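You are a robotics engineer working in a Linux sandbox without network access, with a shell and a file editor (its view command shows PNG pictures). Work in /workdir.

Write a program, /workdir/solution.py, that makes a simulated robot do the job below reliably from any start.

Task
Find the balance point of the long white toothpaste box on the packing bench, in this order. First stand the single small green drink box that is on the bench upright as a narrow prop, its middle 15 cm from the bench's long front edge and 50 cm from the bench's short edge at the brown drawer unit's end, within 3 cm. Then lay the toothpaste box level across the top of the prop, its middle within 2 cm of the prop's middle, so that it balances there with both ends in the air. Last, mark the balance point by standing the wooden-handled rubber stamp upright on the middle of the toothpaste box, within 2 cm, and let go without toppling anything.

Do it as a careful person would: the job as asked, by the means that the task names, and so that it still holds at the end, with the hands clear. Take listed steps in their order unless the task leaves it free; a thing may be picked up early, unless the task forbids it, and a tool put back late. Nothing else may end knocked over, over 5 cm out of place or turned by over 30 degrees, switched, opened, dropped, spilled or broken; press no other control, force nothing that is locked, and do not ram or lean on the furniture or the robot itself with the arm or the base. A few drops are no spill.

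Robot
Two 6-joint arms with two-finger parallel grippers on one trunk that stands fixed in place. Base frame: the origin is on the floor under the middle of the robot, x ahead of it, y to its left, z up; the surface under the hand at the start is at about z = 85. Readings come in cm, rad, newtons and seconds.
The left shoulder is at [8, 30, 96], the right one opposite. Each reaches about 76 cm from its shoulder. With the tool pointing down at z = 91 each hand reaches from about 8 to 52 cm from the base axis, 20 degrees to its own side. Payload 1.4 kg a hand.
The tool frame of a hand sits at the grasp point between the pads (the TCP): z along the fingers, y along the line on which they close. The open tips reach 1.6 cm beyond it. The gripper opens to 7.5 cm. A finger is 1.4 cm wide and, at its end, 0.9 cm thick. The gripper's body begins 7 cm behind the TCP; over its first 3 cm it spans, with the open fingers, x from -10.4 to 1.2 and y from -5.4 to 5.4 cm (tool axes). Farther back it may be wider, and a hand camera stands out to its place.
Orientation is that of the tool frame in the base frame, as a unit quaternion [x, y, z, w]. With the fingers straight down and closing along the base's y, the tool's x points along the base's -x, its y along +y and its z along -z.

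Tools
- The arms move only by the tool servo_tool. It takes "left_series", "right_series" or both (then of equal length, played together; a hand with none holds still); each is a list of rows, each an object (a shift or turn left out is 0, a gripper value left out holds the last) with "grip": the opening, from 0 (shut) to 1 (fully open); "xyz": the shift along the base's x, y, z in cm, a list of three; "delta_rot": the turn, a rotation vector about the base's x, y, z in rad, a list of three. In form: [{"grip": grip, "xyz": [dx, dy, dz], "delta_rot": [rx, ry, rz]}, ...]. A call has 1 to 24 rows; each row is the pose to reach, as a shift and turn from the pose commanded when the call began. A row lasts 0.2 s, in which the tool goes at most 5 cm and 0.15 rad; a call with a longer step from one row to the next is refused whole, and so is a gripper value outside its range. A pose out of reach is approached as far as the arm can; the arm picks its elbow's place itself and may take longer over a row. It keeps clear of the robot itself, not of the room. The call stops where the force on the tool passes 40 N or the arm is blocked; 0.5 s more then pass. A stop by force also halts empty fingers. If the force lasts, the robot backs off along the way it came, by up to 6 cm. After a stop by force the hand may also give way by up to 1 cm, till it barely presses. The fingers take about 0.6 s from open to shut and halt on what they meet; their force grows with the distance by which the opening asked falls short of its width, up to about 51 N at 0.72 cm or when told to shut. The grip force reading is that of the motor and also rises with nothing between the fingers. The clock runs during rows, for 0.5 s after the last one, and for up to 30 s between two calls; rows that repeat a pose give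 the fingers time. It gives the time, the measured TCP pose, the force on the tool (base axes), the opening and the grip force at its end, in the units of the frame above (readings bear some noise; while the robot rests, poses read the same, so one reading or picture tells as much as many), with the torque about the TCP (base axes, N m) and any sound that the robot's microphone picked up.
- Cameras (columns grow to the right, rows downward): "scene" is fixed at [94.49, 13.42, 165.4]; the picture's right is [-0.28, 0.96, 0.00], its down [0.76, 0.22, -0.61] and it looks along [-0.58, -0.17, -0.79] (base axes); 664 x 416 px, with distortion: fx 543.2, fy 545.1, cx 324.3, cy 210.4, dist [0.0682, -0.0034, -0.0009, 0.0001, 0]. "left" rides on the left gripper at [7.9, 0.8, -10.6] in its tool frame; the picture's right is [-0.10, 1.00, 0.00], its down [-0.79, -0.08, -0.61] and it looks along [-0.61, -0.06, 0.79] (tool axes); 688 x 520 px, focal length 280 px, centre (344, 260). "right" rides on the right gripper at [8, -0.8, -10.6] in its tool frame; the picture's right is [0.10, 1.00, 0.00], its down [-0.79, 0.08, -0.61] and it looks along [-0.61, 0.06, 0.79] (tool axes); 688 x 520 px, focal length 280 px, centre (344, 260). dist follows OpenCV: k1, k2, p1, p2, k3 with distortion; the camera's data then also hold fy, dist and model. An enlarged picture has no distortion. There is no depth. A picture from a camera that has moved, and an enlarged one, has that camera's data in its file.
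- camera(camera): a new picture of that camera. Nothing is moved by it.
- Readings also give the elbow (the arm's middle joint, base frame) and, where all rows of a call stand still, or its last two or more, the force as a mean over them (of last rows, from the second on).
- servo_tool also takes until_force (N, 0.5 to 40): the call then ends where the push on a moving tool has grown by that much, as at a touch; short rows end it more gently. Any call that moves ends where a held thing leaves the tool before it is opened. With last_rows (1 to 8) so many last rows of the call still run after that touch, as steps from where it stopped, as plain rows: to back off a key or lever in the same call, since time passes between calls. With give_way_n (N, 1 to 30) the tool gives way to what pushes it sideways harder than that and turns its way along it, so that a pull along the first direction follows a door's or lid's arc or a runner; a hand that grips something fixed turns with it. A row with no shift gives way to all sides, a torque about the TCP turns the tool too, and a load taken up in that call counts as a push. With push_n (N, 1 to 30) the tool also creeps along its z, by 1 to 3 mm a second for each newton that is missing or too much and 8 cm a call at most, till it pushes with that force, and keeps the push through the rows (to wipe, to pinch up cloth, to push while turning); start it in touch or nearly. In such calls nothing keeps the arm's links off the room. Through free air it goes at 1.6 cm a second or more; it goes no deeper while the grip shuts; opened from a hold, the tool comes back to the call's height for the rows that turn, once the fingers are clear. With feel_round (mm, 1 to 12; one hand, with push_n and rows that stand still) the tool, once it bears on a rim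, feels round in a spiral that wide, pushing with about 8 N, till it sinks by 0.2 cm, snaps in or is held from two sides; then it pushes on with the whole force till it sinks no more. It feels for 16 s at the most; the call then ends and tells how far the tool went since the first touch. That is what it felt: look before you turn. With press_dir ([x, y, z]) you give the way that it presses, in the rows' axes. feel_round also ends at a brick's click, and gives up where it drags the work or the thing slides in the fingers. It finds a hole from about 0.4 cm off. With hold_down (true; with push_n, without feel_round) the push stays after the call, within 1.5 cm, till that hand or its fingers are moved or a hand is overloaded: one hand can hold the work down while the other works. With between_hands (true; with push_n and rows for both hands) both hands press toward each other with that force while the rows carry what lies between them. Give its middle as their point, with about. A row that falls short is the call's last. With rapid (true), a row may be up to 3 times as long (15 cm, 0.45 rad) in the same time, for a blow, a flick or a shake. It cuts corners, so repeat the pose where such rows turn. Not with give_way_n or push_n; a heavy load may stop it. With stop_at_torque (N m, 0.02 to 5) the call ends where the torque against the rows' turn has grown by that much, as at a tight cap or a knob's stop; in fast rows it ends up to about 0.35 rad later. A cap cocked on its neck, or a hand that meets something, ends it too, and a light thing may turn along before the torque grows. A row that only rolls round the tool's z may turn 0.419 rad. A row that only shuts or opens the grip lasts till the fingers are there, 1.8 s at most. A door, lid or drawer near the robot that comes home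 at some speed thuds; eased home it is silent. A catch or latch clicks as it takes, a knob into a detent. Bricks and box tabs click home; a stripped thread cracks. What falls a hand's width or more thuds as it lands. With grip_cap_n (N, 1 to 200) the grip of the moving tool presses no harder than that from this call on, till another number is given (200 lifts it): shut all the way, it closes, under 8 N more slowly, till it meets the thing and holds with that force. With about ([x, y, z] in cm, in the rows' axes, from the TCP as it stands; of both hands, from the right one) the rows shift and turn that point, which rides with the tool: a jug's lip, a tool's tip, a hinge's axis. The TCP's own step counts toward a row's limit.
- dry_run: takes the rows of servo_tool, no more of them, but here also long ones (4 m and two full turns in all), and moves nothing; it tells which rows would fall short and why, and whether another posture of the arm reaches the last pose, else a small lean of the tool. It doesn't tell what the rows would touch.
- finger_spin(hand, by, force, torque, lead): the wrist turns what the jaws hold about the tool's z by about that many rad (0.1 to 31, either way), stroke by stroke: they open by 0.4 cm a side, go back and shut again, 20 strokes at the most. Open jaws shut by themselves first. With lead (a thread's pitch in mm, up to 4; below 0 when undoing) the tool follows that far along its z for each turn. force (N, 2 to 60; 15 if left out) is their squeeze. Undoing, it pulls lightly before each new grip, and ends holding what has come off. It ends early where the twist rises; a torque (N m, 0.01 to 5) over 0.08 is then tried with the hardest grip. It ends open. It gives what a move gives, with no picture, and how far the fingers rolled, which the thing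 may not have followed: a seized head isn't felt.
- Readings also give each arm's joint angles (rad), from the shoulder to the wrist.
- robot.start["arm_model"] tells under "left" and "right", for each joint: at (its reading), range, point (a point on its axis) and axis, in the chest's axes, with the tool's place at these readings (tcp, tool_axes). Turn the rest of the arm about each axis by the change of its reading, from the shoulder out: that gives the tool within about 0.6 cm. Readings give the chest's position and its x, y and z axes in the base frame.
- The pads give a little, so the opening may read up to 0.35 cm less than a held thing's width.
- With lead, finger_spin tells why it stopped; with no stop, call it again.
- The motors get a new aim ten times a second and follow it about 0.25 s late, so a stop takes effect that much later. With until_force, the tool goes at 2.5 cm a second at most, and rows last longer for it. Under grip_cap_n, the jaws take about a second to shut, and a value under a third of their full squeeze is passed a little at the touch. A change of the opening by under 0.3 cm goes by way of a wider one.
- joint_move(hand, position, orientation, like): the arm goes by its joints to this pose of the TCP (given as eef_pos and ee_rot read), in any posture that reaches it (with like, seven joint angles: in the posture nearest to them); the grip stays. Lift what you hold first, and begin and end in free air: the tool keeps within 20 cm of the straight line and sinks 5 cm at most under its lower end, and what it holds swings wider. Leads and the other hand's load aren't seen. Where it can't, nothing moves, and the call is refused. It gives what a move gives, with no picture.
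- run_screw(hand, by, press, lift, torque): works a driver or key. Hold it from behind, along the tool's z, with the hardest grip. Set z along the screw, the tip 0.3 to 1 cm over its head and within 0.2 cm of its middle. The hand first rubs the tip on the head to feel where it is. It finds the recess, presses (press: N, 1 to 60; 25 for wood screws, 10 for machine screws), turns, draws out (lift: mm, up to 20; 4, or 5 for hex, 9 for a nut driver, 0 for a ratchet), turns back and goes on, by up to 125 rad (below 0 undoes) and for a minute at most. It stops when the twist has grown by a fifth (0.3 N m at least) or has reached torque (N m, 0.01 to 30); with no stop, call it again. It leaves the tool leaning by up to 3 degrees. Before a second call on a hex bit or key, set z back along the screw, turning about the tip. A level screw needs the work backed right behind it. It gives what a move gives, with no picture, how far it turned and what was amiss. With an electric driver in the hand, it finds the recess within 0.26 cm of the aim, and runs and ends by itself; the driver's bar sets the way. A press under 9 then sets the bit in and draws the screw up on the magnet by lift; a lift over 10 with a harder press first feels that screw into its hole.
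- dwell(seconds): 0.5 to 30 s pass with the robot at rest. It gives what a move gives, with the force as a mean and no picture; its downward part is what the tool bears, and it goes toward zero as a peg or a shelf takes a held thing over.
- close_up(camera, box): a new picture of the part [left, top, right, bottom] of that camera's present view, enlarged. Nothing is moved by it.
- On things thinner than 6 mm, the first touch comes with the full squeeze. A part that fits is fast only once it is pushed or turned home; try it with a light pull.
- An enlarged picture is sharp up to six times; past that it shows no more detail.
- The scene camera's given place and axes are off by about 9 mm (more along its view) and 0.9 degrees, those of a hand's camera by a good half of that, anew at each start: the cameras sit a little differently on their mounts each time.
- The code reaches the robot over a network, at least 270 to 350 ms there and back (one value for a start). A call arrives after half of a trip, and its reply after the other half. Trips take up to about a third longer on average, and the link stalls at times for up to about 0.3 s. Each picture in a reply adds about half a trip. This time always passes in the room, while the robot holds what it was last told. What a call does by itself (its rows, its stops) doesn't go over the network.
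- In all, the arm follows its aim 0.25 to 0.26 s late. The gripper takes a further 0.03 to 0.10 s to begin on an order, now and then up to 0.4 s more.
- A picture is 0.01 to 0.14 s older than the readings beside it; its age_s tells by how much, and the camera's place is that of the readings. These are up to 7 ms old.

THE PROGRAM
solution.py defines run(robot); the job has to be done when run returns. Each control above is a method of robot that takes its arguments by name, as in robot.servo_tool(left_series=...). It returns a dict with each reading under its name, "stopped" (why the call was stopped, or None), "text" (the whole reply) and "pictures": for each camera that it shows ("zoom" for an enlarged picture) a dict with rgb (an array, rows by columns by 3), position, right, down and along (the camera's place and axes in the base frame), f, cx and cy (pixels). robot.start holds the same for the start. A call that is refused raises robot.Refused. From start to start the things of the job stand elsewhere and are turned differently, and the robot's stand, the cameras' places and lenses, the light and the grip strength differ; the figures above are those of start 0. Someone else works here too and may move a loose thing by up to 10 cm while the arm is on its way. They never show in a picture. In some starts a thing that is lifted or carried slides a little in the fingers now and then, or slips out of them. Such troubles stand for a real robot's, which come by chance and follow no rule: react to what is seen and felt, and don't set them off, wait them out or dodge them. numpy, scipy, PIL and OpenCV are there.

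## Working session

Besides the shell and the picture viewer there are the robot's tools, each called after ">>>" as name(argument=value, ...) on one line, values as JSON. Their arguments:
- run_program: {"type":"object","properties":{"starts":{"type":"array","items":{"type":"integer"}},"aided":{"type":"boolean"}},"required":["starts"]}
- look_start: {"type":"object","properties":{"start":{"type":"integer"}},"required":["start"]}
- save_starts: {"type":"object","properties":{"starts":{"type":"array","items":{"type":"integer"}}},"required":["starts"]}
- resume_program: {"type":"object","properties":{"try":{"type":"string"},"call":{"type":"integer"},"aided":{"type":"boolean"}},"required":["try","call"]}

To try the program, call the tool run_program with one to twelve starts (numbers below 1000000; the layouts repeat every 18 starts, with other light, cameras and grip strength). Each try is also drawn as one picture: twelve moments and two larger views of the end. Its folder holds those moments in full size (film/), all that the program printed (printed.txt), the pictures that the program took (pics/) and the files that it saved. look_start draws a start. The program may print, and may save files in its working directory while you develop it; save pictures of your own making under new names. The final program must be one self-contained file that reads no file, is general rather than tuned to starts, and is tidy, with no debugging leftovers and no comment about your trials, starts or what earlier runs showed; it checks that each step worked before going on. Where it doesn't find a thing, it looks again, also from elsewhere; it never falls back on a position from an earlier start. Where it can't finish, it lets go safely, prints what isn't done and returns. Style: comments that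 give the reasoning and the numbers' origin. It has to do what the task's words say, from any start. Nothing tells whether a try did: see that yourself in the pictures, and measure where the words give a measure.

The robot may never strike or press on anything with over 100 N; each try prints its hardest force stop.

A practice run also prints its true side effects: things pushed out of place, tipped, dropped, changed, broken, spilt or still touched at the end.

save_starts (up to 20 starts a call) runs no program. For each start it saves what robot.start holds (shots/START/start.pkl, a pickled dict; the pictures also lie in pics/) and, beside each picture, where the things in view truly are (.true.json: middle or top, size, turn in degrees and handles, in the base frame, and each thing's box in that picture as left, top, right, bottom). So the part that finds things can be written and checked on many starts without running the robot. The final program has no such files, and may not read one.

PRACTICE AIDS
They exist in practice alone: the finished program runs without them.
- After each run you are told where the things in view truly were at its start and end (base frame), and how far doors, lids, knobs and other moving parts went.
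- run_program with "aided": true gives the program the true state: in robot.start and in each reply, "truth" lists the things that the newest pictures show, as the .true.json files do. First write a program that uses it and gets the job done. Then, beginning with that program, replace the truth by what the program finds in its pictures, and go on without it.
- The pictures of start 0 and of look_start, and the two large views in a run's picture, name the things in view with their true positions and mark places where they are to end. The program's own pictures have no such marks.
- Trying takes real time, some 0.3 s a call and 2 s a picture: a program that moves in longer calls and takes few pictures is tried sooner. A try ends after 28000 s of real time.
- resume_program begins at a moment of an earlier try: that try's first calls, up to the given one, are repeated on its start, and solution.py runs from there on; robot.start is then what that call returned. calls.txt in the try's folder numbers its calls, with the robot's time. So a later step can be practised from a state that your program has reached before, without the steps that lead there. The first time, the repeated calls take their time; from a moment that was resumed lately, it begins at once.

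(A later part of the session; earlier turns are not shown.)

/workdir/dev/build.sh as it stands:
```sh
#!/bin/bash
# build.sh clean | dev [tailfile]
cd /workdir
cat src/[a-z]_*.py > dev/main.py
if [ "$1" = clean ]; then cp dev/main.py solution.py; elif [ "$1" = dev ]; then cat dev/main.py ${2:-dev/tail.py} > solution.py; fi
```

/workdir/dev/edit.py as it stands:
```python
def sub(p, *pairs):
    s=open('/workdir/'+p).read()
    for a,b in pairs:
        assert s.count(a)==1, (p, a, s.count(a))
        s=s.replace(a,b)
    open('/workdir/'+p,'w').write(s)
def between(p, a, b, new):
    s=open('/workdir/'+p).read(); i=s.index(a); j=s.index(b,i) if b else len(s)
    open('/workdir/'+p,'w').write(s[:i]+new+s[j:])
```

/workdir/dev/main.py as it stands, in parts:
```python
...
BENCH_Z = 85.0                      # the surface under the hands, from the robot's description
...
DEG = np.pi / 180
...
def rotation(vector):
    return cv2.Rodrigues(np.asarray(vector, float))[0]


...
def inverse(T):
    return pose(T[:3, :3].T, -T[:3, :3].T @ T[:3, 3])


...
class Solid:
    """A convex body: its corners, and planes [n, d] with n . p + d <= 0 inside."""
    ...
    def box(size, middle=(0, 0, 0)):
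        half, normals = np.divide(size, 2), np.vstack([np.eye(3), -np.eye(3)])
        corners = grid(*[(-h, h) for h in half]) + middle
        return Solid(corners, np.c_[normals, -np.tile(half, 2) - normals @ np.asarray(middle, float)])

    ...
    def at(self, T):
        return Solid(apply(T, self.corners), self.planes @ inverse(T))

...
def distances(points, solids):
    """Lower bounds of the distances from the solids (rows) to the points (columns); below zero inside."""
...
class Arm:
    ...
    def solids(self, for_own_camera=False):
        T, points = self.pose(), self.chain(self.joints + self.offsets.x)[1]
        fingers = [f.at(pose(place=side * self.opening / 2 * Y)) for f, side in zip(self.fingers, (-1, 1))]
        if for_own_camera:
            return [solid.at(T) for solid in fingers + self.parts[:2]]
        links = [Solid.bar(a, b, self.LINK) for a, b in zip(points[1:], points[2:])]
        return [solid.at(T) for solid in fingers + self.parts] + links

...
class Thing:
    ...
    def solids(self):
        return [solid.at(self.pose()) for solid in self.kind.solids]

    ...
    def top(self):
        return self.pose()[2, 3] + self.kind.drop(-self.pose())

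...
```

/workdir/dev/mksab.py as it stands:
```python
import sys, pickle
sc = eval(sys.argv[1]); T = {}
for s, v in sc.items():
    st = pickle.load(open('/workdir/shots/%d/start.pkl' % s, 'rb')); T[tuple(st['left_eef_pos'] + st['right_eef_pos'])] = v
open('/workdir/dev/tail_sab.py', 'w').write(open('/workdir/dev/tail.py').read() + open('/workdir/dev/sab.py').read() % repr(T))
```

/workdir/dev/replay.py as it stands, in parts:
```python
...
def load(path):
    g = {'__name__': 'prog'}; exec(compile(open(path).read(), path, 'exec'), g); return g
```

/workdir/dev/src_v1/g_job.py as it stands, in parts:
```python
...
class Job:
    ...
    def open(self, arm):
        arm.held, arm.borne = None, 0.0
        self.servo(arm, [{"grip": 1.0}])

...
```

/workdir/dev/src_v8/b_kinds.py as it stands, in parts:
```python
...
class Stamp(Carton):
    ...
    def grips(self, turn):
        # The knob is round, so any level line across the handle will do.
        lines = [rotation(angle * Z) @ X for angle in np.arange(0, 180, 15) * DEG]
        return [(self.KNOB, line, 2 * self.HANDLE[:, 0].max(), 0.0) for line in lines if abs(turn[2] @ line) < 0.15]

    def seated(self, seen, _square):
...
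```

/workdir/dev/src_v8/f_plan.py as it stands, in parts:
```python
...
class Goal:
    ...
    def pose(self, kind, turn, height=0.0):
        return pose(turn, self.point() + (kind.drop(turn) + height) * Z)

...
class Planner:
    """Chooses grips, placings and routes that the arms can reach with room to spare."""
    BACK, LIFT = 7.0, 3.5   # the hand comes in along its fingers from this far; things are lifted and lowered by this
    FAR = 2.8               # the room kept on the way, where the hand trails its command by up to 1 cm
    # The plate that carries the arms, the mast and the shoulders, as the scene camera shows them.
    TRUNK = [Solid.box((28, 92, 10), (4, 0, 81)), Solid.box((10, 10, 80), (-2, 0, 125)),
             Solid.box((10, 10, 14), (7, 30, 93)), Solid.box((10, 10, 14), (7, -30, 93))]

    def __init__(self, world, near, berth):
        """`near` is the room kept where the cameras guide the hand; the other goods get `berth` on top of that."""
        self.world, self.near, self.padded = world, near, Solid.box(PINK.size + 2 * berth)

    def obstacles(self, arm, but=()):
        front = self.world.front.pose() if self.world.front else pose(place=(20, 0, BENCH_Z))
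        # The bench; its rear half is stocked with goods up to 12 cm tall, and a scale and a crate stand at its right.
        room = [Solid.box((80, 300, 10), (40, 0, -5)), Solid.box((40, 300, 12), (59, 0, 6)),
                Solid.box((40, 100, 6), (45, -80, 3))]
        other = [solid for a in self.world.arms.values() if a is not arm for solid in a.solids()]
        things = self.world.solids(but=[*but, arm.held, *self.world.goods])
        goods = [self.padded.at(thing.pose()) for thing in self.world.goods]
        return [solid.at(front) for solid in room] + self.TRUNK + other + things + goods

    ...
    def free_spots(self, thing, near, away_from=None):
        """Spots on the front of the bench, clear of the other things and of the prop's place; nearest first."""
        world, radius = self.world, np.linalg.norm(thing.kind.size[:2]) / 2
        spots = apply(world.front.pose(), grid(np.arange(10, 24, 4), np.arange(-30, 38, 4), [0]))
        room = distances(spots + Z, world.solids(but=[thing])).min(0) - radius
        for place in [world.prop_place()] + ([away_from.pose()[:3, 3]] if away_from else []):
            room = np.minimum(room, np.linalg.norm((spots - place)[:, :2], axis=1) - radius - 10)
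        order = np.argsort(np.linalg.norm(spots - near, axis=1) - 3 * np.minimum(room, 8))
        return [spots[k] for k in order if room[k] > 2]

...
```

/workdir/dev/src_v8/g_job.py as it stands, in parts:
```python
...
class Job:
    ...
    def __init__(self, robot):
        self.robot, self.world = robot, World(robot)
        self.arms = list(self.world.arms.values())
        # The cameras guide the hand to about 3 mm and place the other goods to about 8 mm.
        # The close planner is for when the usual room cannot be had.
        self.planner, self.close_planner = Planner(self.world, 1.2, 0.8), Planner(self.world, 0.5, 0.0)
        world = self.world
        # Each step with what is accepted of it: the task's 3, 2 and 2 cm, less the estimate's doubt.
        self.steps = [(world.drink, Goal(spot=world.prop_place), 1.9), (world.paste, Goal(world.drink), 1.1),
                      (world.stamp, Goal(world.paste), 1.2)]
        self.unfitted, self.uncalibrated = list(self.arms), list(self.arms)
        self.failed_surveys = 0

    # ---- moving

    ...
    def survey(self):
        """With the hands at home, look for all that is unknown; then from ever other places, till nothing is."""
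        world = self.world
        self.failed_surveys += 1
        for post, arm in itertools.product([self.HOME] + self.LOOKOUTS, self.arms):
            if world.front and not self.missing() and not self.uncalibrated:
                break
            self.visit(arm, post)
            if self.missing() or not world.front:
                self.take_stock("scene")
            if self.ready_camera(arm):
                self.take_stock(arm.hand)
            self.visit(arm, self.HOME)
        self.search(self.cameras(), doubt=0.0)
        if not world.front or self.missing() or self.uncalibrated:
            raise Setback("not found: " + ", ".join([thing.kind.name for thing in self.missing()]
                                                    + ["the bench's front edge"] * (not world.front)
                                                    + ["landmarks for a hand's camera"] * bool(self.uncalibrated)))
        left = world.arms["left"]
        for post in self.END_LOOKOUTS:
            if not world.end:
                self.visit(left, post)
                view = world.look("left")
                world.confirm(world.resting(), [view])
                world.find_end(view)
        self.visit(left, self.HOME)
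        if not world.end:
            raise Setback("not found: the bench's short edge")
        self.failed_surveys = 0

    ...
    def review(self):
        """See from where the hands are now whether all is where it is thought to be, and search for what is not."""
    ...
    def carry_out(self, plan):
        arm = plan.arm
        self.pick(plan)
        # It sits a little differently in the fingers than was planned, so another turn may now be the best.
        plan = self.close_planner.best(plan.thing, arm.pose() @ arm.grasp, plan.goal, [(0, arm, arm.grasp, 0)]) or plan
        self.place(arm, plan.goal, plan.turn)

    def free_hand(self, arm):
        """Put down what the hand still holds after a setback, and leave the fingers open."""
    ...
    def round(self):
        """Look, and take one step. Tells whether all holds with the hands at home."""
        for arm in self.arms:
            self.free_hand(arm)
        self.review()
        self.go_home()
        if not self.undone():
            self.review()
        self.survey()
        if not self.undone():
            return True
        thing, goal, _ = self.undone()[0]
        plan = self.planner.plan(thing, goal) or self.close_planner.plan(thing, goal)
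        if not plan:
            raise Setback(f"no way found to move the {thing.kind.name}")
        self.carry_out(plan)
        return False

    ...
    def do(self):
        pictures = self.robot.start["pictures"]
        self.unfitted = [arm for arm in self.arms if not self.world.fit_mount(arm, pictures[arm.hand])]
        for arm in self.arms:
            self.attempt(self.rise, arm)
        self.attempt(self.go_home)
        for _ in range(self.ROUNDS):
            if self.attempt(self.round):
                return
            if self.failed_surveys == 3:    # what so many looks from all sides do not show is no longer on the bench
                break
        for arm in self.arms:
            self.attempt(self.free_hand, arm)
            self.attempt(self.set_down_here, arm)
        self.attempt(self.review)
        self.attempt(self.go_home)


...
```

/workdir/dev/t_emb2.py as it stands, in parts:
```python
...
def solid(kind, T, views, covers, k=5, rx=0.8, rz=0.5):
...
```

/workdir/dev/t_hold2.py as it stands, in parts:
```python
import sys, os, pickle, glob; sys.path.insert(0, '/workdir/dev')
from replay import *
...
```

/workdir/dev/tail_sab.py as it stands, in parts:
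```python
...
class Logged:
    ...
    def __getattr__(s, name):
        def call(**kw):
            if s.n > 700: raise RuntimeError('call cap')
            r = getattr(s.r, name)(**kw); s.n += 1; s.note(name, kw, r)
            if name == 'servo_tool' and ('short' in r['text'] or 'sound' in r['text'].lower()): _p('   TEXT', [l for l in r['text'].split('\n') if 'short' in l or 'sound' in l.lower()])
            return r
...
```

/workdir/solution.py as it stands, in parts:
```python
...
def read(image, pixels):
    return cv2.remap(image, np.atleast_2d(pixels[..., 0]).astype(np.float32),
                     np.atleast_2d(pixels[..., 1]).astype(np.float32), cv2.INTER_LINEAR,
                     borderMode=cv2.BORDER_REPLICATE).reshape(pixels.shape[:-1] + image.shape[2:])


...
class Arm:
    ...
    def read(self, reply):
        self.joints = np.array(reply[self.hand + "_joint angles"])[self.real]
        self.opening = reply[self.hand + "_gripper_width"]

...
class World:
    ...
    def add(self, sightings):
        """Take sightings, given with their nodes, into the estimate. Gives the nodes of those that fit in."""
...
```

```bash
cd /workdir; cat > /tmp/e2.py <<'EOF'
import sys; sys.path.insert(0,'/workdir/dev')
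from edit import *
sub('src/b_kinds.py',
('''        # The knob is round, so any level line across the handle will do.
        lines = [rotation(angle * Z) @ X for angle in np.arange(0, 180, 15) * DEG]
        return [(self.KNOB, line, 2 * self.HANDLE[:, 0].max(), 0.0) for line in lines if abs(turn[2] @ line) < 0.15]
''','''        # The knob is round, so any level line will do that is within 30 degrees of square to the handle.
        lines = [turn.T @ rotation(angle * Z) @ X for angle in np.arange(0, 180, 15) * DEG]
        width = 2 * self.HANDLE[:, 0].max()
        return [(self.KNOB, line, width, 10 * line[2] ** 2) for line in lines if abs(line[2]) < 0.5]
'''))
between('src/f_plan.py','    def obstacles(self','        other = [solid','''    def on_bench(self, solids):
        """Solids given from the corner of the bench's front and short edges; till these are found, at their likeliest."""
        world = self.world
        front = world.front.pose() if world.front else pose(place=(20, 0, BENCH_Z))
        corner = front @ pose(place=(inverse(front) @ world.end.pose())[1, 3] * Y if world.end else 60 * Y)
        return [solid.at(corner) for solid in solids]

    def obstacles(self, arm, but=()):
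''')
sub('src/f_plan.py',
('''till these are found, at their likeliest."""''','''cautiously, till these are found."""'''),
('''        return [solid.at(front) for solid in room] + self.TRUNK + other + things + goods''',
 '''        return self.on_bench([self.TOP] + self.STOCK) + self.TRUNK + other + things + goods'''),
('''             Solid.box((10, 10, 14), (7, 30, 93)), Solid.box((10, 10, 14), (7, -30, 93))]
''','''             Solid.box((10, 10, 14), (7, 30, 93)), Solid.box((10, 10, 14), (7, -30, 93))]
    # The bench's top. Its rear half is stocked with goods up to 12 cm tall; from 81 cm along it stand a scale and a crate.
    TOP = Solid.box((80, 300, 10), (40, -50, -5))
    STOCK = [Solid.box((40, 300, 12), (59, -50, 6)), Solid.box((40, 100, 6), (45, -131, 3))]
'''.replace("from 81 cm along it stand a scale and a crate.","a scale stands 81 cm from the short edge.")),
('''        room = distances(spots + Z, world.solids(but=[thing])).min(0) - radius''',
 '''        room = distances(spots + Z, world.solids(but=[thing]) + self.on_bench(self.STOCK)).min(0) - radius'''),
)
sub('src/g_job.py',
('''        self.failed_surveys = 0

    # ---- moving''','''        self.idle_rounds = 0    # how many in a row have not got as far as a plan

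    # ---- moving'''),
('''        self.failed_surveys += 1\n''',''),
('''        self.failed_surveys = 0\n''',''),
('''        for arm in self.arms:
            self.free_hand(arm)
        self.review()''','''        self.idle_rounds += 1
        for arm in self.arms:
            self.free_hand(arm)
        self.review()'''),
('''        self.carry_out(plan)
        return False''','''        self.idle_rounds = 0
        self.carry_out(plan)
        return False'''),
('''            if self.failed_surveys == 3:    # what so many looks from all sides do not show is no longer on the bench
''','''            if self.idle_rounds == 4:       # more looks will not help: something is off the bench or out of reach
'''))
EOF
python /tmp/e2.py && dev/build.sh dev && awk 'length>120{print FILENAME": "FNR": "$0}' src/*.py; sed -n 32,62p src/f_plan.py
python - <<'EOF'
import json,glob
for s in (0,8,15):
    for t in json.load(open(f'/workdir/shots/{s}/pics/000_scene.true.json'))['things']:
        print(s,{k:v for k,v in t.items() if k in('name','centre','size','top','yaw')})
EOF
```

```text
        along = self.support.pose()[:3, 0] if self.support else np.zeros(3)
        return [(cost + 1 - (turn[:, 0] @ along) ** 2, turn) for cost, turn in turns]


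Plan = namedtuple("Plan", "cost arm thing goal grasp width turn")    # grasp: the thing's pose in the tool


class Planner:
    """Chooses grips, placings and routes that the arms can reach with room to spare."""
    BACK, LIFT = 7.0, 3.5   # the hand comes in along its fingers from this far; things are lifted and lowered by this
    FAR = 2.8               # the room kept on the way, where the hand trails its command by up to 1 cm
    # The plate that carries the arms, the mast and the shoulders, as the scene camera shows them.
    TRUNK = [Solid.box((28, 92, 10), (4, 0, 81)), Solid.box((10, 10, 80), (-2, 0, 125)),
             Solid.box((10, 10, 14), (7, 30, 93)), Solid.box((10, 10, 14), (7, -30, 93))]
    # The bench's top. Its rear half is stocked with goods up to 12 cm tall; a scale stands 81 cm from the short edge.
    TOP = Solid.box((80, 300, 10), (40, -50, -5))
    STOCK = [Solid.box((40, 300, 12), (59, -50, 6)), Solid.box((40, 100, 6), (45, -131, 3))]

    def __init__(self, world, near, berth):
        """`near` is the room kept where the cameras guide the hand; the other goods get `berth` on top of that."""
        self.world, self.near, self.padded = world, near, Solid.box(PINK.size + 2 * berth)

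    def on_bench(self, solids):
        """Solids given from the corner of the bench's front and short edges; cautiously, till these are found."""
        world = self.world
        front = world.front.pose() if world.front else pose(place=(20, 0, BENCH_Z))
        corner = front @ pose(place=(inverse(front) @ world.end.pose())[1, 3] * Y if world.end else 60 * Y)
        return [solid.at(corner) for solid in solids]

    def obstacles(self, arm, but=()):
        other = [solid for a in self.world.arms.values() if a is not arm for solid in a.solids()]
0 {'name': 'barley tea drink box', 'centre': [61.1, -1.9, 91.2], 'size': [5.3, 4.0, 12.5], 'yaw': -176.0}
0 {'name': 'packing bench', 'top': [72.5, -26.0, 85.0], 'size': [146.0, 71.0], 'yaw': -90.0}
0 {'name': 'toothpaste box', 'centre': [55.5, 14.1, 86.9], 'size': [18.5, 4.2, 3.8], 'yaw': 4.0}
0 {'name': 'rubber stamp', 'centre': [50.4, -16.7, 88.9], 'size': [6.2, 3.2, 7.8], 'yaw': 60.0}
0 {'name': 'scale power switch', 'centre': [63.9, -36.2, 87.2]}
0 {'name': 'bench scale tare button', 'centre': [63.9, -47.5, 86.9]}
0 {'name': 'pink tampon box', 'centre': [70.5, 16.0, 90.0], 'size': [8.5, 5.8, 10.0], 'yaw': -87.0}
0 {'name': 'bench scale', 'centre': [72.5, -42.0, 85.9], 'size': [17.0, 22.0, 1.8], 'yaw': -90.0}
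0 {'name': 'goods-in card', 'centre': [70.5, -60.5, 85.0], 'size': [10.0, 14.0, 0.1], 'yaw': -87.0}
0 {'name': 'pink tampon box', 'centre': [72.0, 0.0, 90.0], 'size': [8.5, 5.8, 10.0], 'yaw': -99.0}
8 {'name': 'barley tea drink box', 'centre': [55.5, -6.6, 91.2], 'size': [5.3, 4.0, 12.5], 'yaw': 22.0}
8 {'name': 'packing bench', 'top': [67.5, -16.0, 85.0], 'size': [146.0, 71.0], 'yaw': -90.0}
8 {'name': 'toothpaste box', 'centre': [53.7, 24.8, 86.9], 'size': [18.5, 4.2, 3.8], 'yaw': -60.0}
8 {'name': 'rubber stamp', 'centre': [38.0, -2.4, 88.9], 'size': [6.2, 3.2, 7.8], 'yaw': 1.0}
8 {'name': 'pink tampon box', 'centre': [65.5, 26.0, 90.0], 'size': [8.5, 5.8, 10.0], 'yaw': -87.0}
8 {'name': 'bench scale', 'centre': [67.5, -32.0, 85.9], 'size': [17.0, 22.0, 1.8], 'yaw': -90.0}
8 {'name': 'goods-in card', 'centre': [65.5, -50.5, 85.0], 'size': [10.0, 14.0, 0.1], 'yaw': -87.0}
8 {'name': 'pink tampon box', 'centre': [67.0, 10.0, 90.0], 'size': [8.5, 5.8, 10.0], 'yaw': -99.0}
8 {'name': 'yellow pad pack', 'centre': [74.0, 42.0, 90.4], 'size': [12.0, 7.7, 10.7], 'yaw': -76.0}
8 {'name': 'yellow pad pack', 'centre': [79.0, 24.0, 90.4], 'size': [12.0, 7.7, 10.7], 'yaw': -95.0}
15 {'name': 'barley tea drink box', 'centre': [52.5, -4.4, 91.2], 'size': [5.3, 4.0, 12.5], 'yaw': -137.0}
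15 {'name': 'packing bench', 'top': [67.5, -26.0, 85.0], 'size': [146.0, 71.0], 'yaw': -90.0}
15 {'name': 'toothpaste box', 'centre': [47.5, 12.1, 86.9], 'size': [18.5, 4.2, 3.8], 'yaw': -140.0}
15 {'name': 'rubber stamp', 'centre': [41.5, -9.5, 88.9], 'size': [6.2, 3.2, 7.8], 'yaw': -69.0}
15 {'name': 'scale power switch', 'centre': [58.9, -36.2, 87.2]}
15 {'name': 'bench scale tare button', 'centre': [58.9, -47.5, 86.9]}
15 {'name': 'pink tampon box', 'centre': [65.5, 16.0, 90.0], 'size': [8.5, 5.8, 10.0], 'yaw': -87.0}
15 {'name': 'bench scale', 'centre': [67.5, -42.0, 85.9], 'size': [17.0, 22.0, 1.8], 'yaw': -90.0}
15 {'name': 'goods-in card', 'centre': [65.5, -60.5, 85.0], 'size': [10.0, 14.0, 0.1], 'yaw': -87.0}
15 {'name': 'pink tampon box', 'centre': [67.0, 0.0, 90.0], 'size': [8.5, 5.8, 10.0], 'yaw': -99.0}
15 {'name': 'yellow pad pack', 'centre': [79.0, 14.0, 90.4], 'size': [12.0, 7.7, 10.7], 'yaw': -95.0}
```

```bash
cd /workdir; export OMP_NUM_THREADS=1 OPENBLAS_NUM_THREADS=1; (timeout 560 python dev/t_drop.py stamp 20 > /tmp/d_stamp.txt 2>&1 &) ; timeout 560 python dev/t_plan.py $(seq 0 17) 2>&1 | cut -c1-110; cat /tmp/d_stamp.txt
```

```text
 0 drink  right  c1.6 w4.0 (61 -2) h   4 t 55 -> (50 -1) h  34 t 55 [2, 1, 1] 2.9s 3.5s
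 0 toothp left   c3.3 w4.2 (55 14) h   4 t 45 -> (50 -1) h -11 t 45 [1, 2, 1] 4.7s 3.3s
 0 stamp  right  c0.5 w3.0 (50 -17) h  60 t 55 -> (50 -1) h  15 t 55 [1, 2, 1] 8.7s 3.2s
 1 drink  right  c2.0 w4.0 (57 2) h  43 t 55 -> (45 4) h  43 t 55 [1, 1, 1] 2.6s 3.1s
 1 toothp left   c3.4 w4.2 (52 21) h -46 t 45 -> (45 4) h  -1 t 45 [1, 3, 1] 5.2s 3.7s
 1 stamp  right  c0.3 w3.0 (48 -16) h  60 t 55 -> (45 4) h  45 t 55 [1, 2, 1] 9.9s 2.7s
 2 drink  right  c1.6 w4.0 (62 -17) h -13 t 55 -> (50 -1) h  32 t 55 [1, 1, 1] 1.4s 1.9s
 2 toothp left   c3.3 w4.2 (55 14) h -18 t 45 -> (50 -1) h -18 t 45 [1, 2, 1] 3.8s 2.0s
 2 stamp  right  c0.6 w3.0 (43 -25) h  60 t 55 -> (50 -1) h  15 t 55 [1, 2, 1] 8.0s 2.2s
 3 drink  right  c1.8 w4.0 (64 -9) h  52 t 55 -> (50 4) h  37 t 55 [1, 1, 1] 1.7s 2.0s
 3 toothp left   c3.3 w4.2 (57 20) h -69 t 45 -> (50 4) h   6 t 45 [1, 3, 1] 3.4s 1.9s
 3 stamp  right  c0.6 w3.0 (46 -22) h -30 t 55 -> (50 4) h  30 t 55 [1, 2, 1] 8.4s 3.2s
 4 drink  right  c1.7 w4.0 (62 -8) h  56 t 55 -> (50 -1) h  26 t 55 [1, 2, 1] 1.9s 3.3s
 4 toothp left   c4.0 w4.2 (55 12) h  18 t 45 -> (50 -1) h -12 t 45 [1, 2, 1] 5.4s 3.5s
 4 stamp  right  c0.6 w3.0 (43 -13) h -15 t 55 -> (50 -1) h  15 t 55 [1, 2, 1] 10.2s 3.4s
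 5 drink  right  c1.6 w4.0 (55 -2) h  59 t 45 -> (45 4) h  44 t 45 [1, 1, 1] 2.4s 3.0s
 5 toothp left   c3.5 w4.2 (51 21) h -62 t 45 -> (45 4) h  -2 t 45 [1, 2, 1] 5.0s 3.2s
 5 stamp  right  c0.7 w3.0 (36 -12) h -15 t 50 -> (45 4) h  45 t 50 [1, 2, 1] 9.0s 3.5s
 6 drink  right  c1.6 w4.0 (54 -16) h  -1 t 40 -> (45 4) h  44 t 40 [2, 1, 1] 1.6s 2.8s
 6 toothp left   c3.4 w4.2 (51 20) h -32 t 45 -> (45 4) h  -2 t 45 [1, 3, 1] 3.9s 2.4s
 6 stamp  right  c0.5 w3.0 (43 -18) h -30 t 55 -> (45 4) h  60 t 55 [1, 2, 1] 8.2s 3.3s
 7 drink  right  c2.9 w5.3 (59 -22) h  33 t 55 -> (50 -1) h  33 t 55 [1, 1, 1] 1.8s 2.7s
 7 toothp left   c2.0 w4.2 (52 17) h  -8 t 45 -> (50 -1) h -53 t 45 [1, 2, 1] 3.9s 2.9s
 7 stamp  right  c0.5 w3.0 (43 -25) h -45 t 55 -> (50 -1) h  15 t 55 [1, 2, 1] 8.0s 3.3s
 8 drink  right  c1.5 w4.0 (56 -7) h  22 t 45 -> (45 9) h  22 t 45 [1, 1, 2] 2.4s 2.8s
 8 toothp left   c2.5 w4.2 (54 25) h -60 t 45 -> (45 9) h  15 t 45 [1, 3, 2] 4.4s 2.8s
 8 stamp  right  c0.9 w3.0 (38 -2) h  75 t 55 -> (45 9) h  60 t 55 [1, 2, 1] 6.9s 2.5s
 9 drink  right  c1.6 w4.0 (60 -11) h  44 t 55 -> (50 9) h  44 t 55 [1, 2, 1] 2.7s 3.1s
 9 toothp left   c5.1 w4.2 (55 24) h  43 t 30 -> (50 9) h -32 t 30 [1, 2, 1] 4.9s 2.6s
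 9 stamp  left   c0.9 w3.0 (51 -10) h -30 t 55 -> (50 9) h -30 t 55 [2, 2, 1] 10.4s 3.8s
10 drink  left   c1.5 w4.0 (53 3) h  -6 t 45 -> (45 9) h -21 t 45 [2, 1, 2] 2.1s 2.8s
10 toothp left   c2.8 w4.2 (46 25) h  45 t 30 -> (45 9) h -30 t 30 [1, 2, 1] 3.5s 2.5s
10 stamp  right  c0.6 w3.0 (42 -10) h -15 t 55 -> (45 9) h  30 t 55 [1, 2, 1] 8.2s 3.3s
11 drink  right  c1.6 w4.0 (54 -12) h  62 t 45 -> (45 4) h  47 t 45 [1, 1, 1] 1.6s 2.7s
11 toothp left   c3.5 w4.2 (50 17) h  -4 t 45 -> (45 4) h  -4 t 45 [1, 2, 1] 4.1s 2.9s
11 stamp  right  c1.2 w3.0 (33 -15) h -15 t 50 -> (45 4) h  30 t 50 [1, 2, 1] 7.3s 2.9s
12 drink  right  c1.5 w4.0 (60 -10) h   3 t 45 -> (50 -1) h  33 t 45 [1, 1, 1] 2.0s 2.4s
12 toothp left   c3.5 w4.2 (52 14) h -60 t 45 -> (50 -1) h -15 t 45 [1, 3, 1] 5.0s 4.0s
12 stamp  right  c0.7 w3.0 (38 -16) h  75 t 55 -> (50 -1) h  15 t 55 [1, 2, 1] 10.2s 4.4s
13 drink  right  c1.7 w4.0 (56 2) h  24 t 55 -> (45 9) h  69 t 55 [1, 1, 1] 2.1s 3.6s
13 toothp left   c3.5 w4.2 (51 27) h  26 t 45 -> (45 9) h -64 t 45 [1, 3, 1] 3.8s 4.0s
13 stamp  left   c0.4 w3.0 (35 -1) h -15 t 50 -> (45 9) h -30 t 50 [2, 2, 1] 10.6s 4.9s
14 drink  left   c2.6 w4.0 (54 4) h -83 t 50 -> (45 9) h -53 t 50 [1, 1, 1] 2.5s 2.9s
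14 toothp left   c2.5 w4.2 (48 26) h -71 t 45 -> (45 9) h -56 t 45 [1, 2, 1] 4.7s 3.1s
14 stamp  left   c0.7 w3.0 (41 -2) h  -0 t 55 -> (45 9) h -60 t 55 [2, 2, 1] 9.1s 5.6s
15 drink  right  c1.6 w4.0 (53 -4) h  43 t 40 -> (45 -1) h  43 t 40 [1, 1, 1] 3.8s 3.0s
15 toothp left  ASIDE c8.1 w4.2 (48 12) h  40 t 20 -> (44 26) h -50 t 20 [1, 2, 1] 45.1s 2.4s
15 toothp left   c3.7 w4.2 (44 26) h -50 t 45 -> (45 -1) h  -5 t 45 [1, 2, 1] 6.4s 3.4s
15 stamp  right  c0.9 w3.0 (42 -10) h  75 t 55 -> (45 -1) h  -0 t 55 [1, 2, 1] 6.9s 1.8s
16 drink  right  c2.9 w5.3 (60 -5) h  35 t 55 -> (45 9) h  20 t 55 [1, 2, 2] 2.6s 3.0s
16 toothp left   c12.0 w4.2 (54 30) h  62 t 30 -> (49 5) h -43 t 30 [1, 2, 1] 4.0s 2.8s
16 stamp  right  c0.5 w3.0 (37 -3) h  90 t 55 -> (45 9) h  45 t 55 [1, 2, 1] 9.1s 2.6s
17 drink  right  c2.8 w5.3 (59 -19) h  15 t 55 -> (50 -1) h  30 t 55 [1, 2, 1] 2.2s 2.5s
17 toothp left   c6.9 w4.2 (55 15) h  50 t 35 -> (50 -1) h -40 t 35 [1, 3, 1] 4.1s 2.7s
17 stamp  right  c0.2 w3.0 (48 -12) h  60 t 55 -> (50 -1) h  45 t 55 [1, 2, 1] 6.6s 2.6s
8 at [34.47  0.94] rel [-10.53  -8.06] zaxis -28 xaxis 62 ('stamp', 'right', '4.6', 'direct', '') 2s
4 at [ 42.72 -11.21] rel [ -7.28 -10.21] zaxis -44 xaxis 46 ('stamp', 'right', '3.4', 'direct', '') 2s
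2 at [ 42.56 -26.26] rel [ -7.44 -25.26] zaxis -59 xaxis 31 ('stamp', 'right', '2.7', 'direct', '') 2s
1 at [36.96 -2.24] rel [-8.04 -6.24] zaxis 111 xaxis -159 ('stamp', 'right', '11.3', 'aside', 'close') 22s
13 at [45.12 -0.94] rel [ 0.12 -9.94] zaxis -114 xaxis -24 ('stamp', 'right', '5.9', 'direct', '') 5s
13 at [33.96  3.04] rel [-11.04  -5.96] zaxis -18 xaxis 72 ('stamp', 'left', '10.1', 'direct', '') 7s
3 at [ 42.39 -18.26] rel [ -7.61 -22.26] zaxis -171 xaxis -81 ('stamp', 'right', '5.8', 'direct', '') 9s
11 at [36.38 -8.37] rel [ -8.62 -12.37] zaxis 86 xaxis 176 ('stamp', 'left', '7.1', 'direct', '') 6s
12 at [44.03 -6.36] rel [-5.97 -5.36] zaxis -28 xaxis 62 NONE 3s
15 at [ 42.51 -13.36] rel [ -2.49 -12.36] zaxis 25 xaxis 115 ('stamp', 'right', '8.1', 'direct', '') 4s
14 at [43.41  1.78] rel [-1.59 -7.22] zaxis 159 xaxis -111 ('stamp', 'right', '7.2', 'direct', 'close') 4s
0 at [ 43.54 -12.82] rel [ -6.46 -11.82] zaxis -69 xaxis 21 ('stamp', 'right', '2.4', 'direct', '') 2s
11 at [50.19  3.56] rel [ 5.19 -0.44] zaxis 103 xaxis -167 NONE 4s
16 at [37.51 -4.49] rel [ -7.49 -13.49] zaxis -177 xaxis -87 ('stamp', 'left', '3.6', 'direct', '') 6s
3 at [40.89 -3.9 ] rel [-9.11 -7.9 ] zaxis 44 xaxis 134 ('stamp', 'right', '8.8', 'aside', '') 19s
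0 at [ 48.81 -14.98] rel [ -1.19 -13.98] zaxis -49 xaxis 41 ('stamp', 'right', '6.0', 'direct', '') 4s
2 at [ 45.32 -16.83] rel [ -4.68 -15.83] zaxis 31 xaxis 121 ('stamp', 'right', '3.6', 'direct', '') 6s
1 at [ 48.07 -13.31] rel [  3.07 -17.31] zaxis -52 xaxis 38 ('stamp', 'right', '5.0', 'direct', '') 4s
14 at [40.89  3.67] rel [-4.11 -5.33] zaxis -23 xaxis 67 NONE 6s
7 at [ 48.96 -13.69] rel [ -1.04 -12.69] zaxis 159 xaxis -111 ('stamp', 'right', '5.3', 'direct', '') 4s
17 of 20
```

```bash
cd /workdir; sed -i 's/s.n > 700/s.n > 900/' dev/tail.py; rm -rf dev/src_v9; cp -r src dev/src_v9; python dev/mksab.py "{100:[('stamp',0.1,2,65)],101:[('stamp',0.25,3,60)],102:[('stamp',0.2,1,55)],113:[('stamp',1,3,35)],104:[('stamp',0.1,4,75)]}" && dev/build.sh dev dev/tail_sab.py
```

```text
(no output)
```

>>> run_program(starts=[100,101,102,113,104], aided=true)

```text
start 100: the program ran to its end; ended at 440 s after 233 calls; force stops 0; side effects: none; picture: runs/024_start100/film.png
truly, at the start (base frame, cm): barley tea drink box middle [52.7, 3.2, 91.2], turned -6.0 degrees; packing bench top [67.5, -16.0, 85.0], turned -90.0 degrees; toothpaste box middle [46.3, 24.9, 86.9], turned 45.0 degrees; rubber stamp middle [41.8, -10.0, 88.9], turned 116.0 degrees; scale power switch middle [58.9, -26.2, 87.2], turned to -9.0 degrees (shut -9.0, open 9.0); bench scale tare button middle [58.9, -37.5, 86.9], slid to -0.0 (shut 0.0, open 0.2); pink tampon box middle [65.5, 26.0, 90.0], turned -87.0 degrees; bench scale middle [67.5, -32.0, 85.9], turned -90.0 degrees; goods-in card middle [65.5, -50.5, 85.0], turned -87.0 degrees; pink tampon box middle [67.0, 10.0, 90.0], turned -99.0 degrees; yellow pad pack middle [74.0, 42.0, 90.4], turned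 -76.0 degrees; yellow pad pack middle [79.0, 24.0, 90.4], turned -95.0 degrees
truly, at the end (base frame, cm): barley tea drink box middle [45.0, 8.6, 91.2]; packing bench top [67.5, -16.0, 85.0], turned -90.0 degrees; toothpaste box middle [44.7, 8.6, 99.3], turned -30.0 degrees; rubber stamp middle [44.6, 8.8, 105.1], turned 13.0 degrees; bench scale tare button middle [58.9, -37.5, 86.9], slid to -0.0 (shut 0.0, open 0.2); scale power switch middle [58.9, -26.2, 87.2], turned to -9.0 degrees (shut -9.0, open 9.0); pink tampon box middle [65.5, 26.0, 90.0], turned -87.0 degrees; bench scale middle [67.5, -32.0, 85.9], turned -90.0 degrees; goods-in card middle [65.5, -50.5, 85.0], turned -87.0 degrees; yellow pad pack middle [74.0, 42.0, 90.4], turned -76.0 degrees
truly, parts that move: scale power switch turns from -9 (shut) to 9 (open) degrees: -9 at the start, -9 to -9 on the way, -9 at the end; bench scale tare button slides from 0 (shut) to 2 (open) mm: -0 at the start, -0 to -0 on the way, -0 at the end; reader power switch turns from -9 (shut) to 9 (open) degrees: -9 at the start, -9 to -9 on the way, -9 at the end; reader clear key slides from 0 (shut) to 3 (open) mm: -0 at the start, -0 to -0 on the way, -0 at the end
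Setback: the stamp slipped out of the fingers
Done: the toothpaste box balances on the prop, and the stamp stands on its middle.
calls 233 cpu 187

start 101: the program ran to its end; ended at 472 s after 226 calls; force stops 0; side effects: none; picture: runs/024_start101/film.png
truly, at the start (base frame, cm): barley tea drink box middle [53.7, -11.8, 91.2], turned -118.0 degrees; toothpaste box middle [50.1, 17.2, 86.9], turned 176.0 degrees; rubber stamp middle [33.2, -14.8, 88.9], turned 140.0 degrees; scale power switch middle [58.9, -31.2, 87.2], turned to -9.0 degrees (shut -9.0, open 9.0); pink tampon box middle [65.5, 21.0, 90.0], turned -87.0 degrees; bench scale middle [67.5, -37.0, 85.9], turned -90.0 degrees; yellow pad pack middle [74.0, 37.0, 90.4], turned -76.0 degrees; goods-in card middle [65.5, -55.5, 85.0], turned -87.0 degrees; pink tampon box middle [67.0, 5.0, 90.0], turned -99.0 degrees
truly, at the end (base frame, cm): barley tea drink box middle [45.1, 4.1, 91.2]; packing bench top [67.5, -21.0, 85.0], turned -90.0 degrees; toothpaste box middle [45.3, 4.2, 99.3], turned -170.0 degrees; rubber stamp middle [45.4, 3.9, 105.1], turned -158.0 degrees; scale power switch middle [58.9, -31.2, 87.2], turned to -9.0 degrees (shut -9.0, open 9.0); pink tampon box middle [65.5, 21.0, 90.0], turned -87.0 degrees; bench scale middle [67.5, -37.0, 85.9], turned -90.0 degrees; yellow pad pack middle [74.0, 37.0, 90.4], turned -76.0 degrees; goods-in card middle [65.5, -55.5, 85.0], turned -87.0 degrees
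truly, parts that move: scale power switch turns from -9 (shut) to 9 (open) degrees: -9 at the start, -9 to -9 on the way, -9 at the end; bench scale tare button slides from 0 (shut) to 2 (open) mm: -0 at the start, -0 to -0 on the way, -0 at the end; printer power switch turns from -9 (shut) to 9 (open) degrees: -9 at the start, -9 to -9 on the way, -9 at the end; reader power switch turns from -9 (shut) to 9 (open) degrees: -9 at the start, -9 to -9 on the way, -9 at the end; reader clear key slides from 0 (shut) to 3 (open) mm: -0 at the start, -0 to -0 on the way, -0 at the end; printer lid latch slides from 0 (shut) to 7 (open) mm: -0 at the start, -0 to -0 on the way, -0 at the end; print key slides from 0 (shut) to 3 (open) mm: -0 at the start, -0 to -0 on the way, -0 at the end
Setback: the stamp slipped out of the fingers
Done: the toothpaste box balances on the prop, and the stamp stands on its middle.
calls 226 cpu 214

start 102: the program ran to its end; ended at 527 s after 241 calls; force stops 0; side effects: none; picture: runs/024_start102/film.png
truly, at the start (base frame, cm): barley tea drink box middle [59.9, -10.2, 91.2], turned -177.0 degrees; packing bench top [72.5, -26.0, 85.0], turned -90.0 degrees; toothpaste box middle [52.5, 13.5, 86.9], turned 120.0 degrees; rubber stamp middle [37.7, -15.7, 88.9], turned 60.0 degrees; scale power switch middle [63.9, -36.2, 87.2], turned to -9.0 degrees (shut -9.0, open 9.0); bench scale tare button middle [63.9, -47.5, 86.9], slid to -0.0 (shut 0.0, open 0.2); pink tampon box middle [70.5, 16.0, 90.0], turned -87.0 degrees; bench scale middle [72.5, -42.0, 85.9], turned -90.0 degrees; goods-in card middle [70.5, -60.5, 85.0], turned -87.0 degrees; pink tampon box middle [72.0, 0.0, 90.0], turned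 -99.0 degrees
truly, at the end (base frame, cm): barley tea drink box middle [50.4, -0.8, 91.2]; packing bench top [72.5, -26.0, 85.0], turned -90.0 degrees; toothpaste box middle [50.5, -0.6, 99.3], turned 121.0 degrees; rubber stamp middle [50.5, -0.9, 105.1], turned 151.0 degrees; scale power switch middle [63.9, -36.2, 87.2], turned to -9.0 degrees (shut -9.0, open 9.0); bench scale tare button middle [63.9, -47.5, 86.9], slid to -0.0 (shut 0.0, open 0.2); bench scale middle [72.5, -42.0, 85.9], turned -90.0 degrees
truly, parts that move: scale power switch turns from -9 (shut) to 9 (open) degrees: -9 at the start, -9 to -9 on the way, -9 at the end; bench scale tare button slides from 0 (shut) to 2 (open) mm: -0 at the start, -0 to -0 on the way, -0 at the end; reader power switch turns from -9 (shut) to 9 (open) degrees: -9 at the start, -9 to -9 on the way, -9 at the end; reader clear key slides from 0 (shut) to 3 (open) mm: -0 at the start, -0 to -0 on the way, -0 at the end; printer power switch turns from -9 (shut) to 9 (open) degrees: -9 at the start, -9 to -9 on the way, -9 at the end
Setback: the stamp slipped out of the fingers
Setback: the stamp is not where it was
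Done: the toothpaste box balances on the prop, and the stamp stands on its middle.
calls 241 cpu 251

start 113: the program ran to its end; ended at 464 s after 228 calls; force stops 0; side effects: none; picture: runs/024_start113/film.png
truly, at the start (base frame, cm): barley tea drink box middle [54.7, -2.5, 91.2], turned -121.0 degrees; packing bench top [67.5, -21.0, 85.0], turned -90.0 degrees; toothpaste box middle [51.0, 21.2, 86.9], turned -62.0 degrees; rubber stamp middle [36.4, -12.5, 88.9], turned -74.0 degrees; scale power switch middle [58.9, -31.2, 87.2], turned to -9.0 degrees (shut -9.0, open 9.0); bench scale tare button middle [58.9, -42.5, 86.9], slid to -0.0 (shut 0.0, open 0.2); pink tampon box middle [65.5, 21.0, 90.0], turned -87.0 degrees; bench scale middle [67.5, -37.0, 85.9], turned -90.0 degrees; goods-in card middle [65.5, -55.5, 85.0], turned -87.0 degrees; pink tampon box middle [67.0, 5.0, 90.0], turned -99.0 degrees
truly, at the end (base frame, cm): barley tea drink box middle [45.3, 3.5, 91.2]; packing bench top [67.5, -21.0, 85.0], turned -90.0 degrees; toothpaste box middle [45.3, 3.6, 99.3], turned 12.0 degrees; rubber stamp middle [45.3, 3.6, 105.1], turned 12.0 degrees; scale power switch middle [58.9, -31.2, 87.2], turned to -9.0 degrees (shut -9.0, open 9.0); bench scale tare button middle [58.9, -42.5, 86.9], slid to -0.0 (shut 0.0, open 0.2); pink tampon box middle [65.5, 21.0, 90.0], turned -87.0 degrees; bench scale middle [67.5, -37.0, 85.9], turned -90.0 degrees; yellow pad pack middle [74.0, 37.0, 90.4], turned -76.0 degrees; goods-in card middle [65.5, -55.5, 85.0], turned -87.0 degrees
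truly, parts that move: scale power switch turns from -9 (shut) to 9 (open) degrees: -9 at the start, -9 to -9 on the way, -9 at the end; bench scale tare button slides from 0 (shut) to 2 (open) mm: -0 at the start, -0 to -0 on the way, -0 at the end; reader power switch turns from -9 (shut) to 9 (open) degrees: -9 at the start, -9 to -9 on the way, -9 at the end; reader clear key slides from 0 (shut) to 3 (open) mm: -0 at the start, -0 to -0 on the way, -0 at the end; printer power switch turns from -9 (shut) to 9 (open) degrees: -9 at the start, -9 to -9 on the way, -9 at the end; printer lid latch slides from 0 (shut) to 7 (open) mm: -0 at the start, -0 to -0 on the way, -0 at the end
Setback: the stamp slipped out of the fingers
Done: the toothpaste box balances on the prop, and the stamp stands on its middle.
calls 228 cpu 185

start 104: the program ran to its end; ended at 638 s after 282 calls; force stops 0; side effects: none; picture: runs/024_start104/film.png
truly, at the start (base frame, cm): barley tea drink box middle [54.4, 4.3, 91.2], turned 97.0 degrees; packing bench top [67.5, -16.0, 85.0], turned -90.0 degrees; toothpaste box middle [47.5, 26.4, 86.9], turned -71.0 degrees; rubber stamp middle [41.2, -2.2, 88.9], turned -151.0 degrees; scale power switch middle [58.9, -26.2, 87.2], turned to -9.0 degrees (shut -9.0, open 9.0); bench scale tare button middle [58.9, -37.5, 86.9], slid to -0.0 (shut 0.0, open 0.2); bench scale middle [67.5, -32.0, 85.9], turned -90.0 degrees; goods-in card middle [65.5, -50.5, 85.0], turned -87.0 degrees; pink tampon box middle [65.5, 26.0, 90.0], turned -87.0 degrees; pink tampon box middle [67.0, 10.0, 90.0], turned -99.0 degrees
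truly, at the end (base frame, cm): barley tea drink box middle [45.1, 9.3, 91.2]; packing bench top [67.5, -16.0, 85.0], turned -90.0 degrees; toothpaste box middle [45.1, 9.4, 99.3], turned -19.0 degrees; rubber stamp middle [45.2, 9.6, 105.1], turned -21.0 degrees; bench scale tare button middle [58.9, -37.5, 86.9], slid to -0.0 (shut 0.0, open 0.2); scale power switch middle [58.9, -26.2, 87.2], turned to -9.0 degrees (shut -9.0, open 9.0); pink tampon box middle [65.5, 26.0, 90.0], turned -87.0 degrees; bench scale middle [67.5, -32.0, 85.9], turned -90.0 degrees; goods-in card middle [65.5, -50.5, 85.0], turned -87.0 degrees; yellow pad pack middle [74.0, 42.0, 90.4], turned -76.0 degrees; pink tampon box middle [67.0, 10.0, 90.0], turned -99.0 degrees
truly, parts that move: scale power switch turns from -9 (shut) to 9 (open) degrees: -9 at the start, -9 to -9 on the way, -9 at the end; bench scale tare button slides from 0 (shut) to 2 (open) mm: -0 at the start, -0 to -0 on the way, -0 at the end; reader power switch turns from -9 (shut) to 9 (open) degrees: -9 at the start, -9 to -9 on the way, -9 at the end; reader clear key slides from 0 (shut) to 3 (open) mm: -0 at the start, -0 to -0 on the way, -0 at the end
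Setback: the toothpaste box is not where it was
Setback: the stamp slipped out of the fingers
Done: the toothpaste box balances on the prop, and the stamp stands on its middle.
calls 282 cpu 343
```

```bash
cd /workdir; for r in 100 101 102 113 104; do echo == $r; awk '/SABOT/{f=1} f' runs/024_start$r/trace.txt | grep -E "PLAN|SETB|^        stamp" | cut -c1-120 | head -5; done
dev/build.sh clean; wc -l solution.py; awk 'length>120' solution.py | wc -l; python -m pyflakes solution.py 2>&1 | head; python - <<'EOF'
import ast,re,collections
s=open('/workdir/solution.py').read(); t=ast.parse(s)
names=collections.Counter(re.findall(r'[A-Za-z_]\w*',s))
defs=set()
for n in ast.walk(t):
    if isinstance(n,(ast.FunctionDef,ast.ClassDef)): defs.add(n.name)
    if isinstance(n,ast.Name) and isinstance(n.ctx,ast.Store): defs.add(n.id)
    if isinstance(n,ast.Attribute) and isinstance(n.ctx,ast.Store): defs.add(n.attr)
    if isinstance(n,ast.arg): defs.add(n.arg)
print([d for d in defs if names[d]<2])
for f in ast.walk(t):
    if isinstance(f,ast.FunctionDef):
        st={n.id for n in ast.walk(f) if isinstance(n,ast.Name) and isinstance(n.ctx,ast.Store)}|{a.arg for a in f.args.args}
        ld={n.id for n in ast.walk(f) if isinstance(n,ast.Name) and isinstance(n.ctx,ast.Load)}
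        u=[x for x in st-ld if not x.startswith('_') and x!='self']
        if u: print(f.name,u)
EOF
grep -n -i -E "trial|start[s ]|earlier|run[s ]|debug|open\(|pickle|truth|test" solution.py | cut -c1-150
```

```text
== 100
[159 290s] SETBACK the stamp slipped out of the fingers
        stamp (39.2 -11.3 86.6 y-43 l89.9) n2 true [39.1, -10.7, 86.6] y140.0 t89 err [ 0.05 -0.65  0.04] [45.17  8.07 8
[177 323s] PLAN stamp right cost 5.9 tilt 30 to [ 45.07   7.87 101.33]
        stamp (45.0 8.2 105.1 y-166 l1.0) n3 true [44.6, 8.8, 105.1] y13.0 t0 err [ 0.35 -0.64 -0.  ] [45.22  8.14 85.  
        stamp (45.0 8.1 105.0 y-166 l0.9) n6 true [44.6, 8.8, 105.1] y13.0 t0 err [ 0.38 -0.66 -0.08] [45.21  8.15 85.  
== 101
[159 306s] SETBACK the stamp slipped out of the fingers
        stamp (36.0 -10.6 88.9 y-25 l0.0) n3 true [36.1, -10.9, 88.9] y153.0 t0 err [-0.14  0.27 -0.04] [44.66  4.31 85.
[174 338s] PLAN stamp right cost 0.6 tilt 55 to [ 45.1    4.57 101.38]
        stamp (45.2 4.5 105.0 y23 l0.8) n3 true [45.4, 3.9, 105.1] y-158.0 t0 err [-0.15  0.57 -0.05] [44.66  4.35 85.  
        stamp (45.2 4.4 105.0 y22 l1.0) n6 true [45.4, 3.9, 105.1] y-158.0 t0 err [-0.18  0.52 -0.08] [44.62  4.32 85.  
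== 102
[148 288s] SETBACK the stamp slipped out of the fingers
        stamp (44.8 -15.4 86.6 y106 l89.9) n2 true [45.2, -14.1, 86.6] y107.0 t89 err [-0.41 -1.26 -0.04] [50.06 -2.16 8
[163 321s] PLAN stamp right cost 7.5 tilt 40 to [ 44.66 -22.23  85.  ]
[171 358s] SETBACK the stamp is not where it was
        stamp (41.8 -20.7 86.6 y105 l89.8) n2 true [42.2, -19.6, 86.6] y107.0 t89 err [-0.44 -1.14  0.01] [50.06 -2.17 8
== 113
[155 318s] SETBACK the stamp slipped out of the fingers
        stamp (56.1 -10.5 86.6 y-88 l89.9) n1 true [55.2, -11.5, 86.6] y93.0 t89 err [0.91 0.98 0.  ] [45.36  4.62 85.  
[170 347s] PLAN stamp right cost 5.5 tilt 40 to [ 45.57   4.32 101.25]
        stamp (45.7 4.4 105.0 y-163 l0.9) n3 true [45.3, 3.6, 105.1] y12.0 t0 err [ 0.36  0.78 -0.13] [45.39  4.68 85.  
        stamp (45.6 4.4 104.9 y-163 l0.9) n6 true [45.3, 3.6, 105.1] y12.0 t0 err [ 0.35  0.75 -0.17] [45.37  4.67 85.  
== 104
[189 451s] SETBACK the stamp slipped out of the fingers
        stamp (44.9 -8.3 86.7 y21 l89.8) n3 true [44.6, -8.1, 86.6] y-158.0 t89 err [ 0.3  -0.2   0.05] [45.49  8.67 85.
[208 488s] PLAN stamp right cost 3.2 tilt 10 to [ 45.64   8.94 101.42]
        stamp (45.8 9.3 105.1 y159 l0.6) n3 true [45.2, 9.6, 105.1] y-21.0 t0 err [ 0.62 -0.26  0.04] [45.54  8.87 85.  
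        stamp (45.8 9.3 105.0 y159 l0.5) n6 true [45.2, 9.6, 105.1] y-21.0 t0 err [ 0.62 -0.29 -0.05] [45.53  8.87 85.  
1834 solution.py
0
python3.13: No module named pyflakes
['_square', 'run', '_eye']
575:        strength = peak * step / (step + 0.07)      # a step of 7 % is about the faintest that stands out of the grain
623:        sigma, self.start = (np.concatenate(v) for v in zip(*[(u.sigma, u.x) for u in self.unknowns]))
624:        self.H, b, self.parts = np.diag(sigma ** -2), -self.start / sigma ** 2, []
634:        for u, x in zip(self.unknowns, (self.start + share * self.step).reshape(-1, 6)):
710:        self.shot, self.held = None, None   # the latest Shot; the held Thing
850:        """Start a new estimate near pose T, at rest on its support. On another thing it shares that thing's errors."""
871:        self.robot, start = robot, robot.start
933:            trial = Adjustment(self.sightings + new, 100)
934:            trial.take()
943:            trial.take(0)
1191:            # It lies on a side, and the shortest turn stands it up. At a pinch the toothpaste box balances as it lies.
1456:        # Easing in and out makes the fastest row 1.5 times the mean; a turn of 0.15 rad counts as 4.5 cm.
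1458:        poses = [arm.chain(start + share * share * (3 - 2 * share) * (end - start))[0] for share in shares]
```

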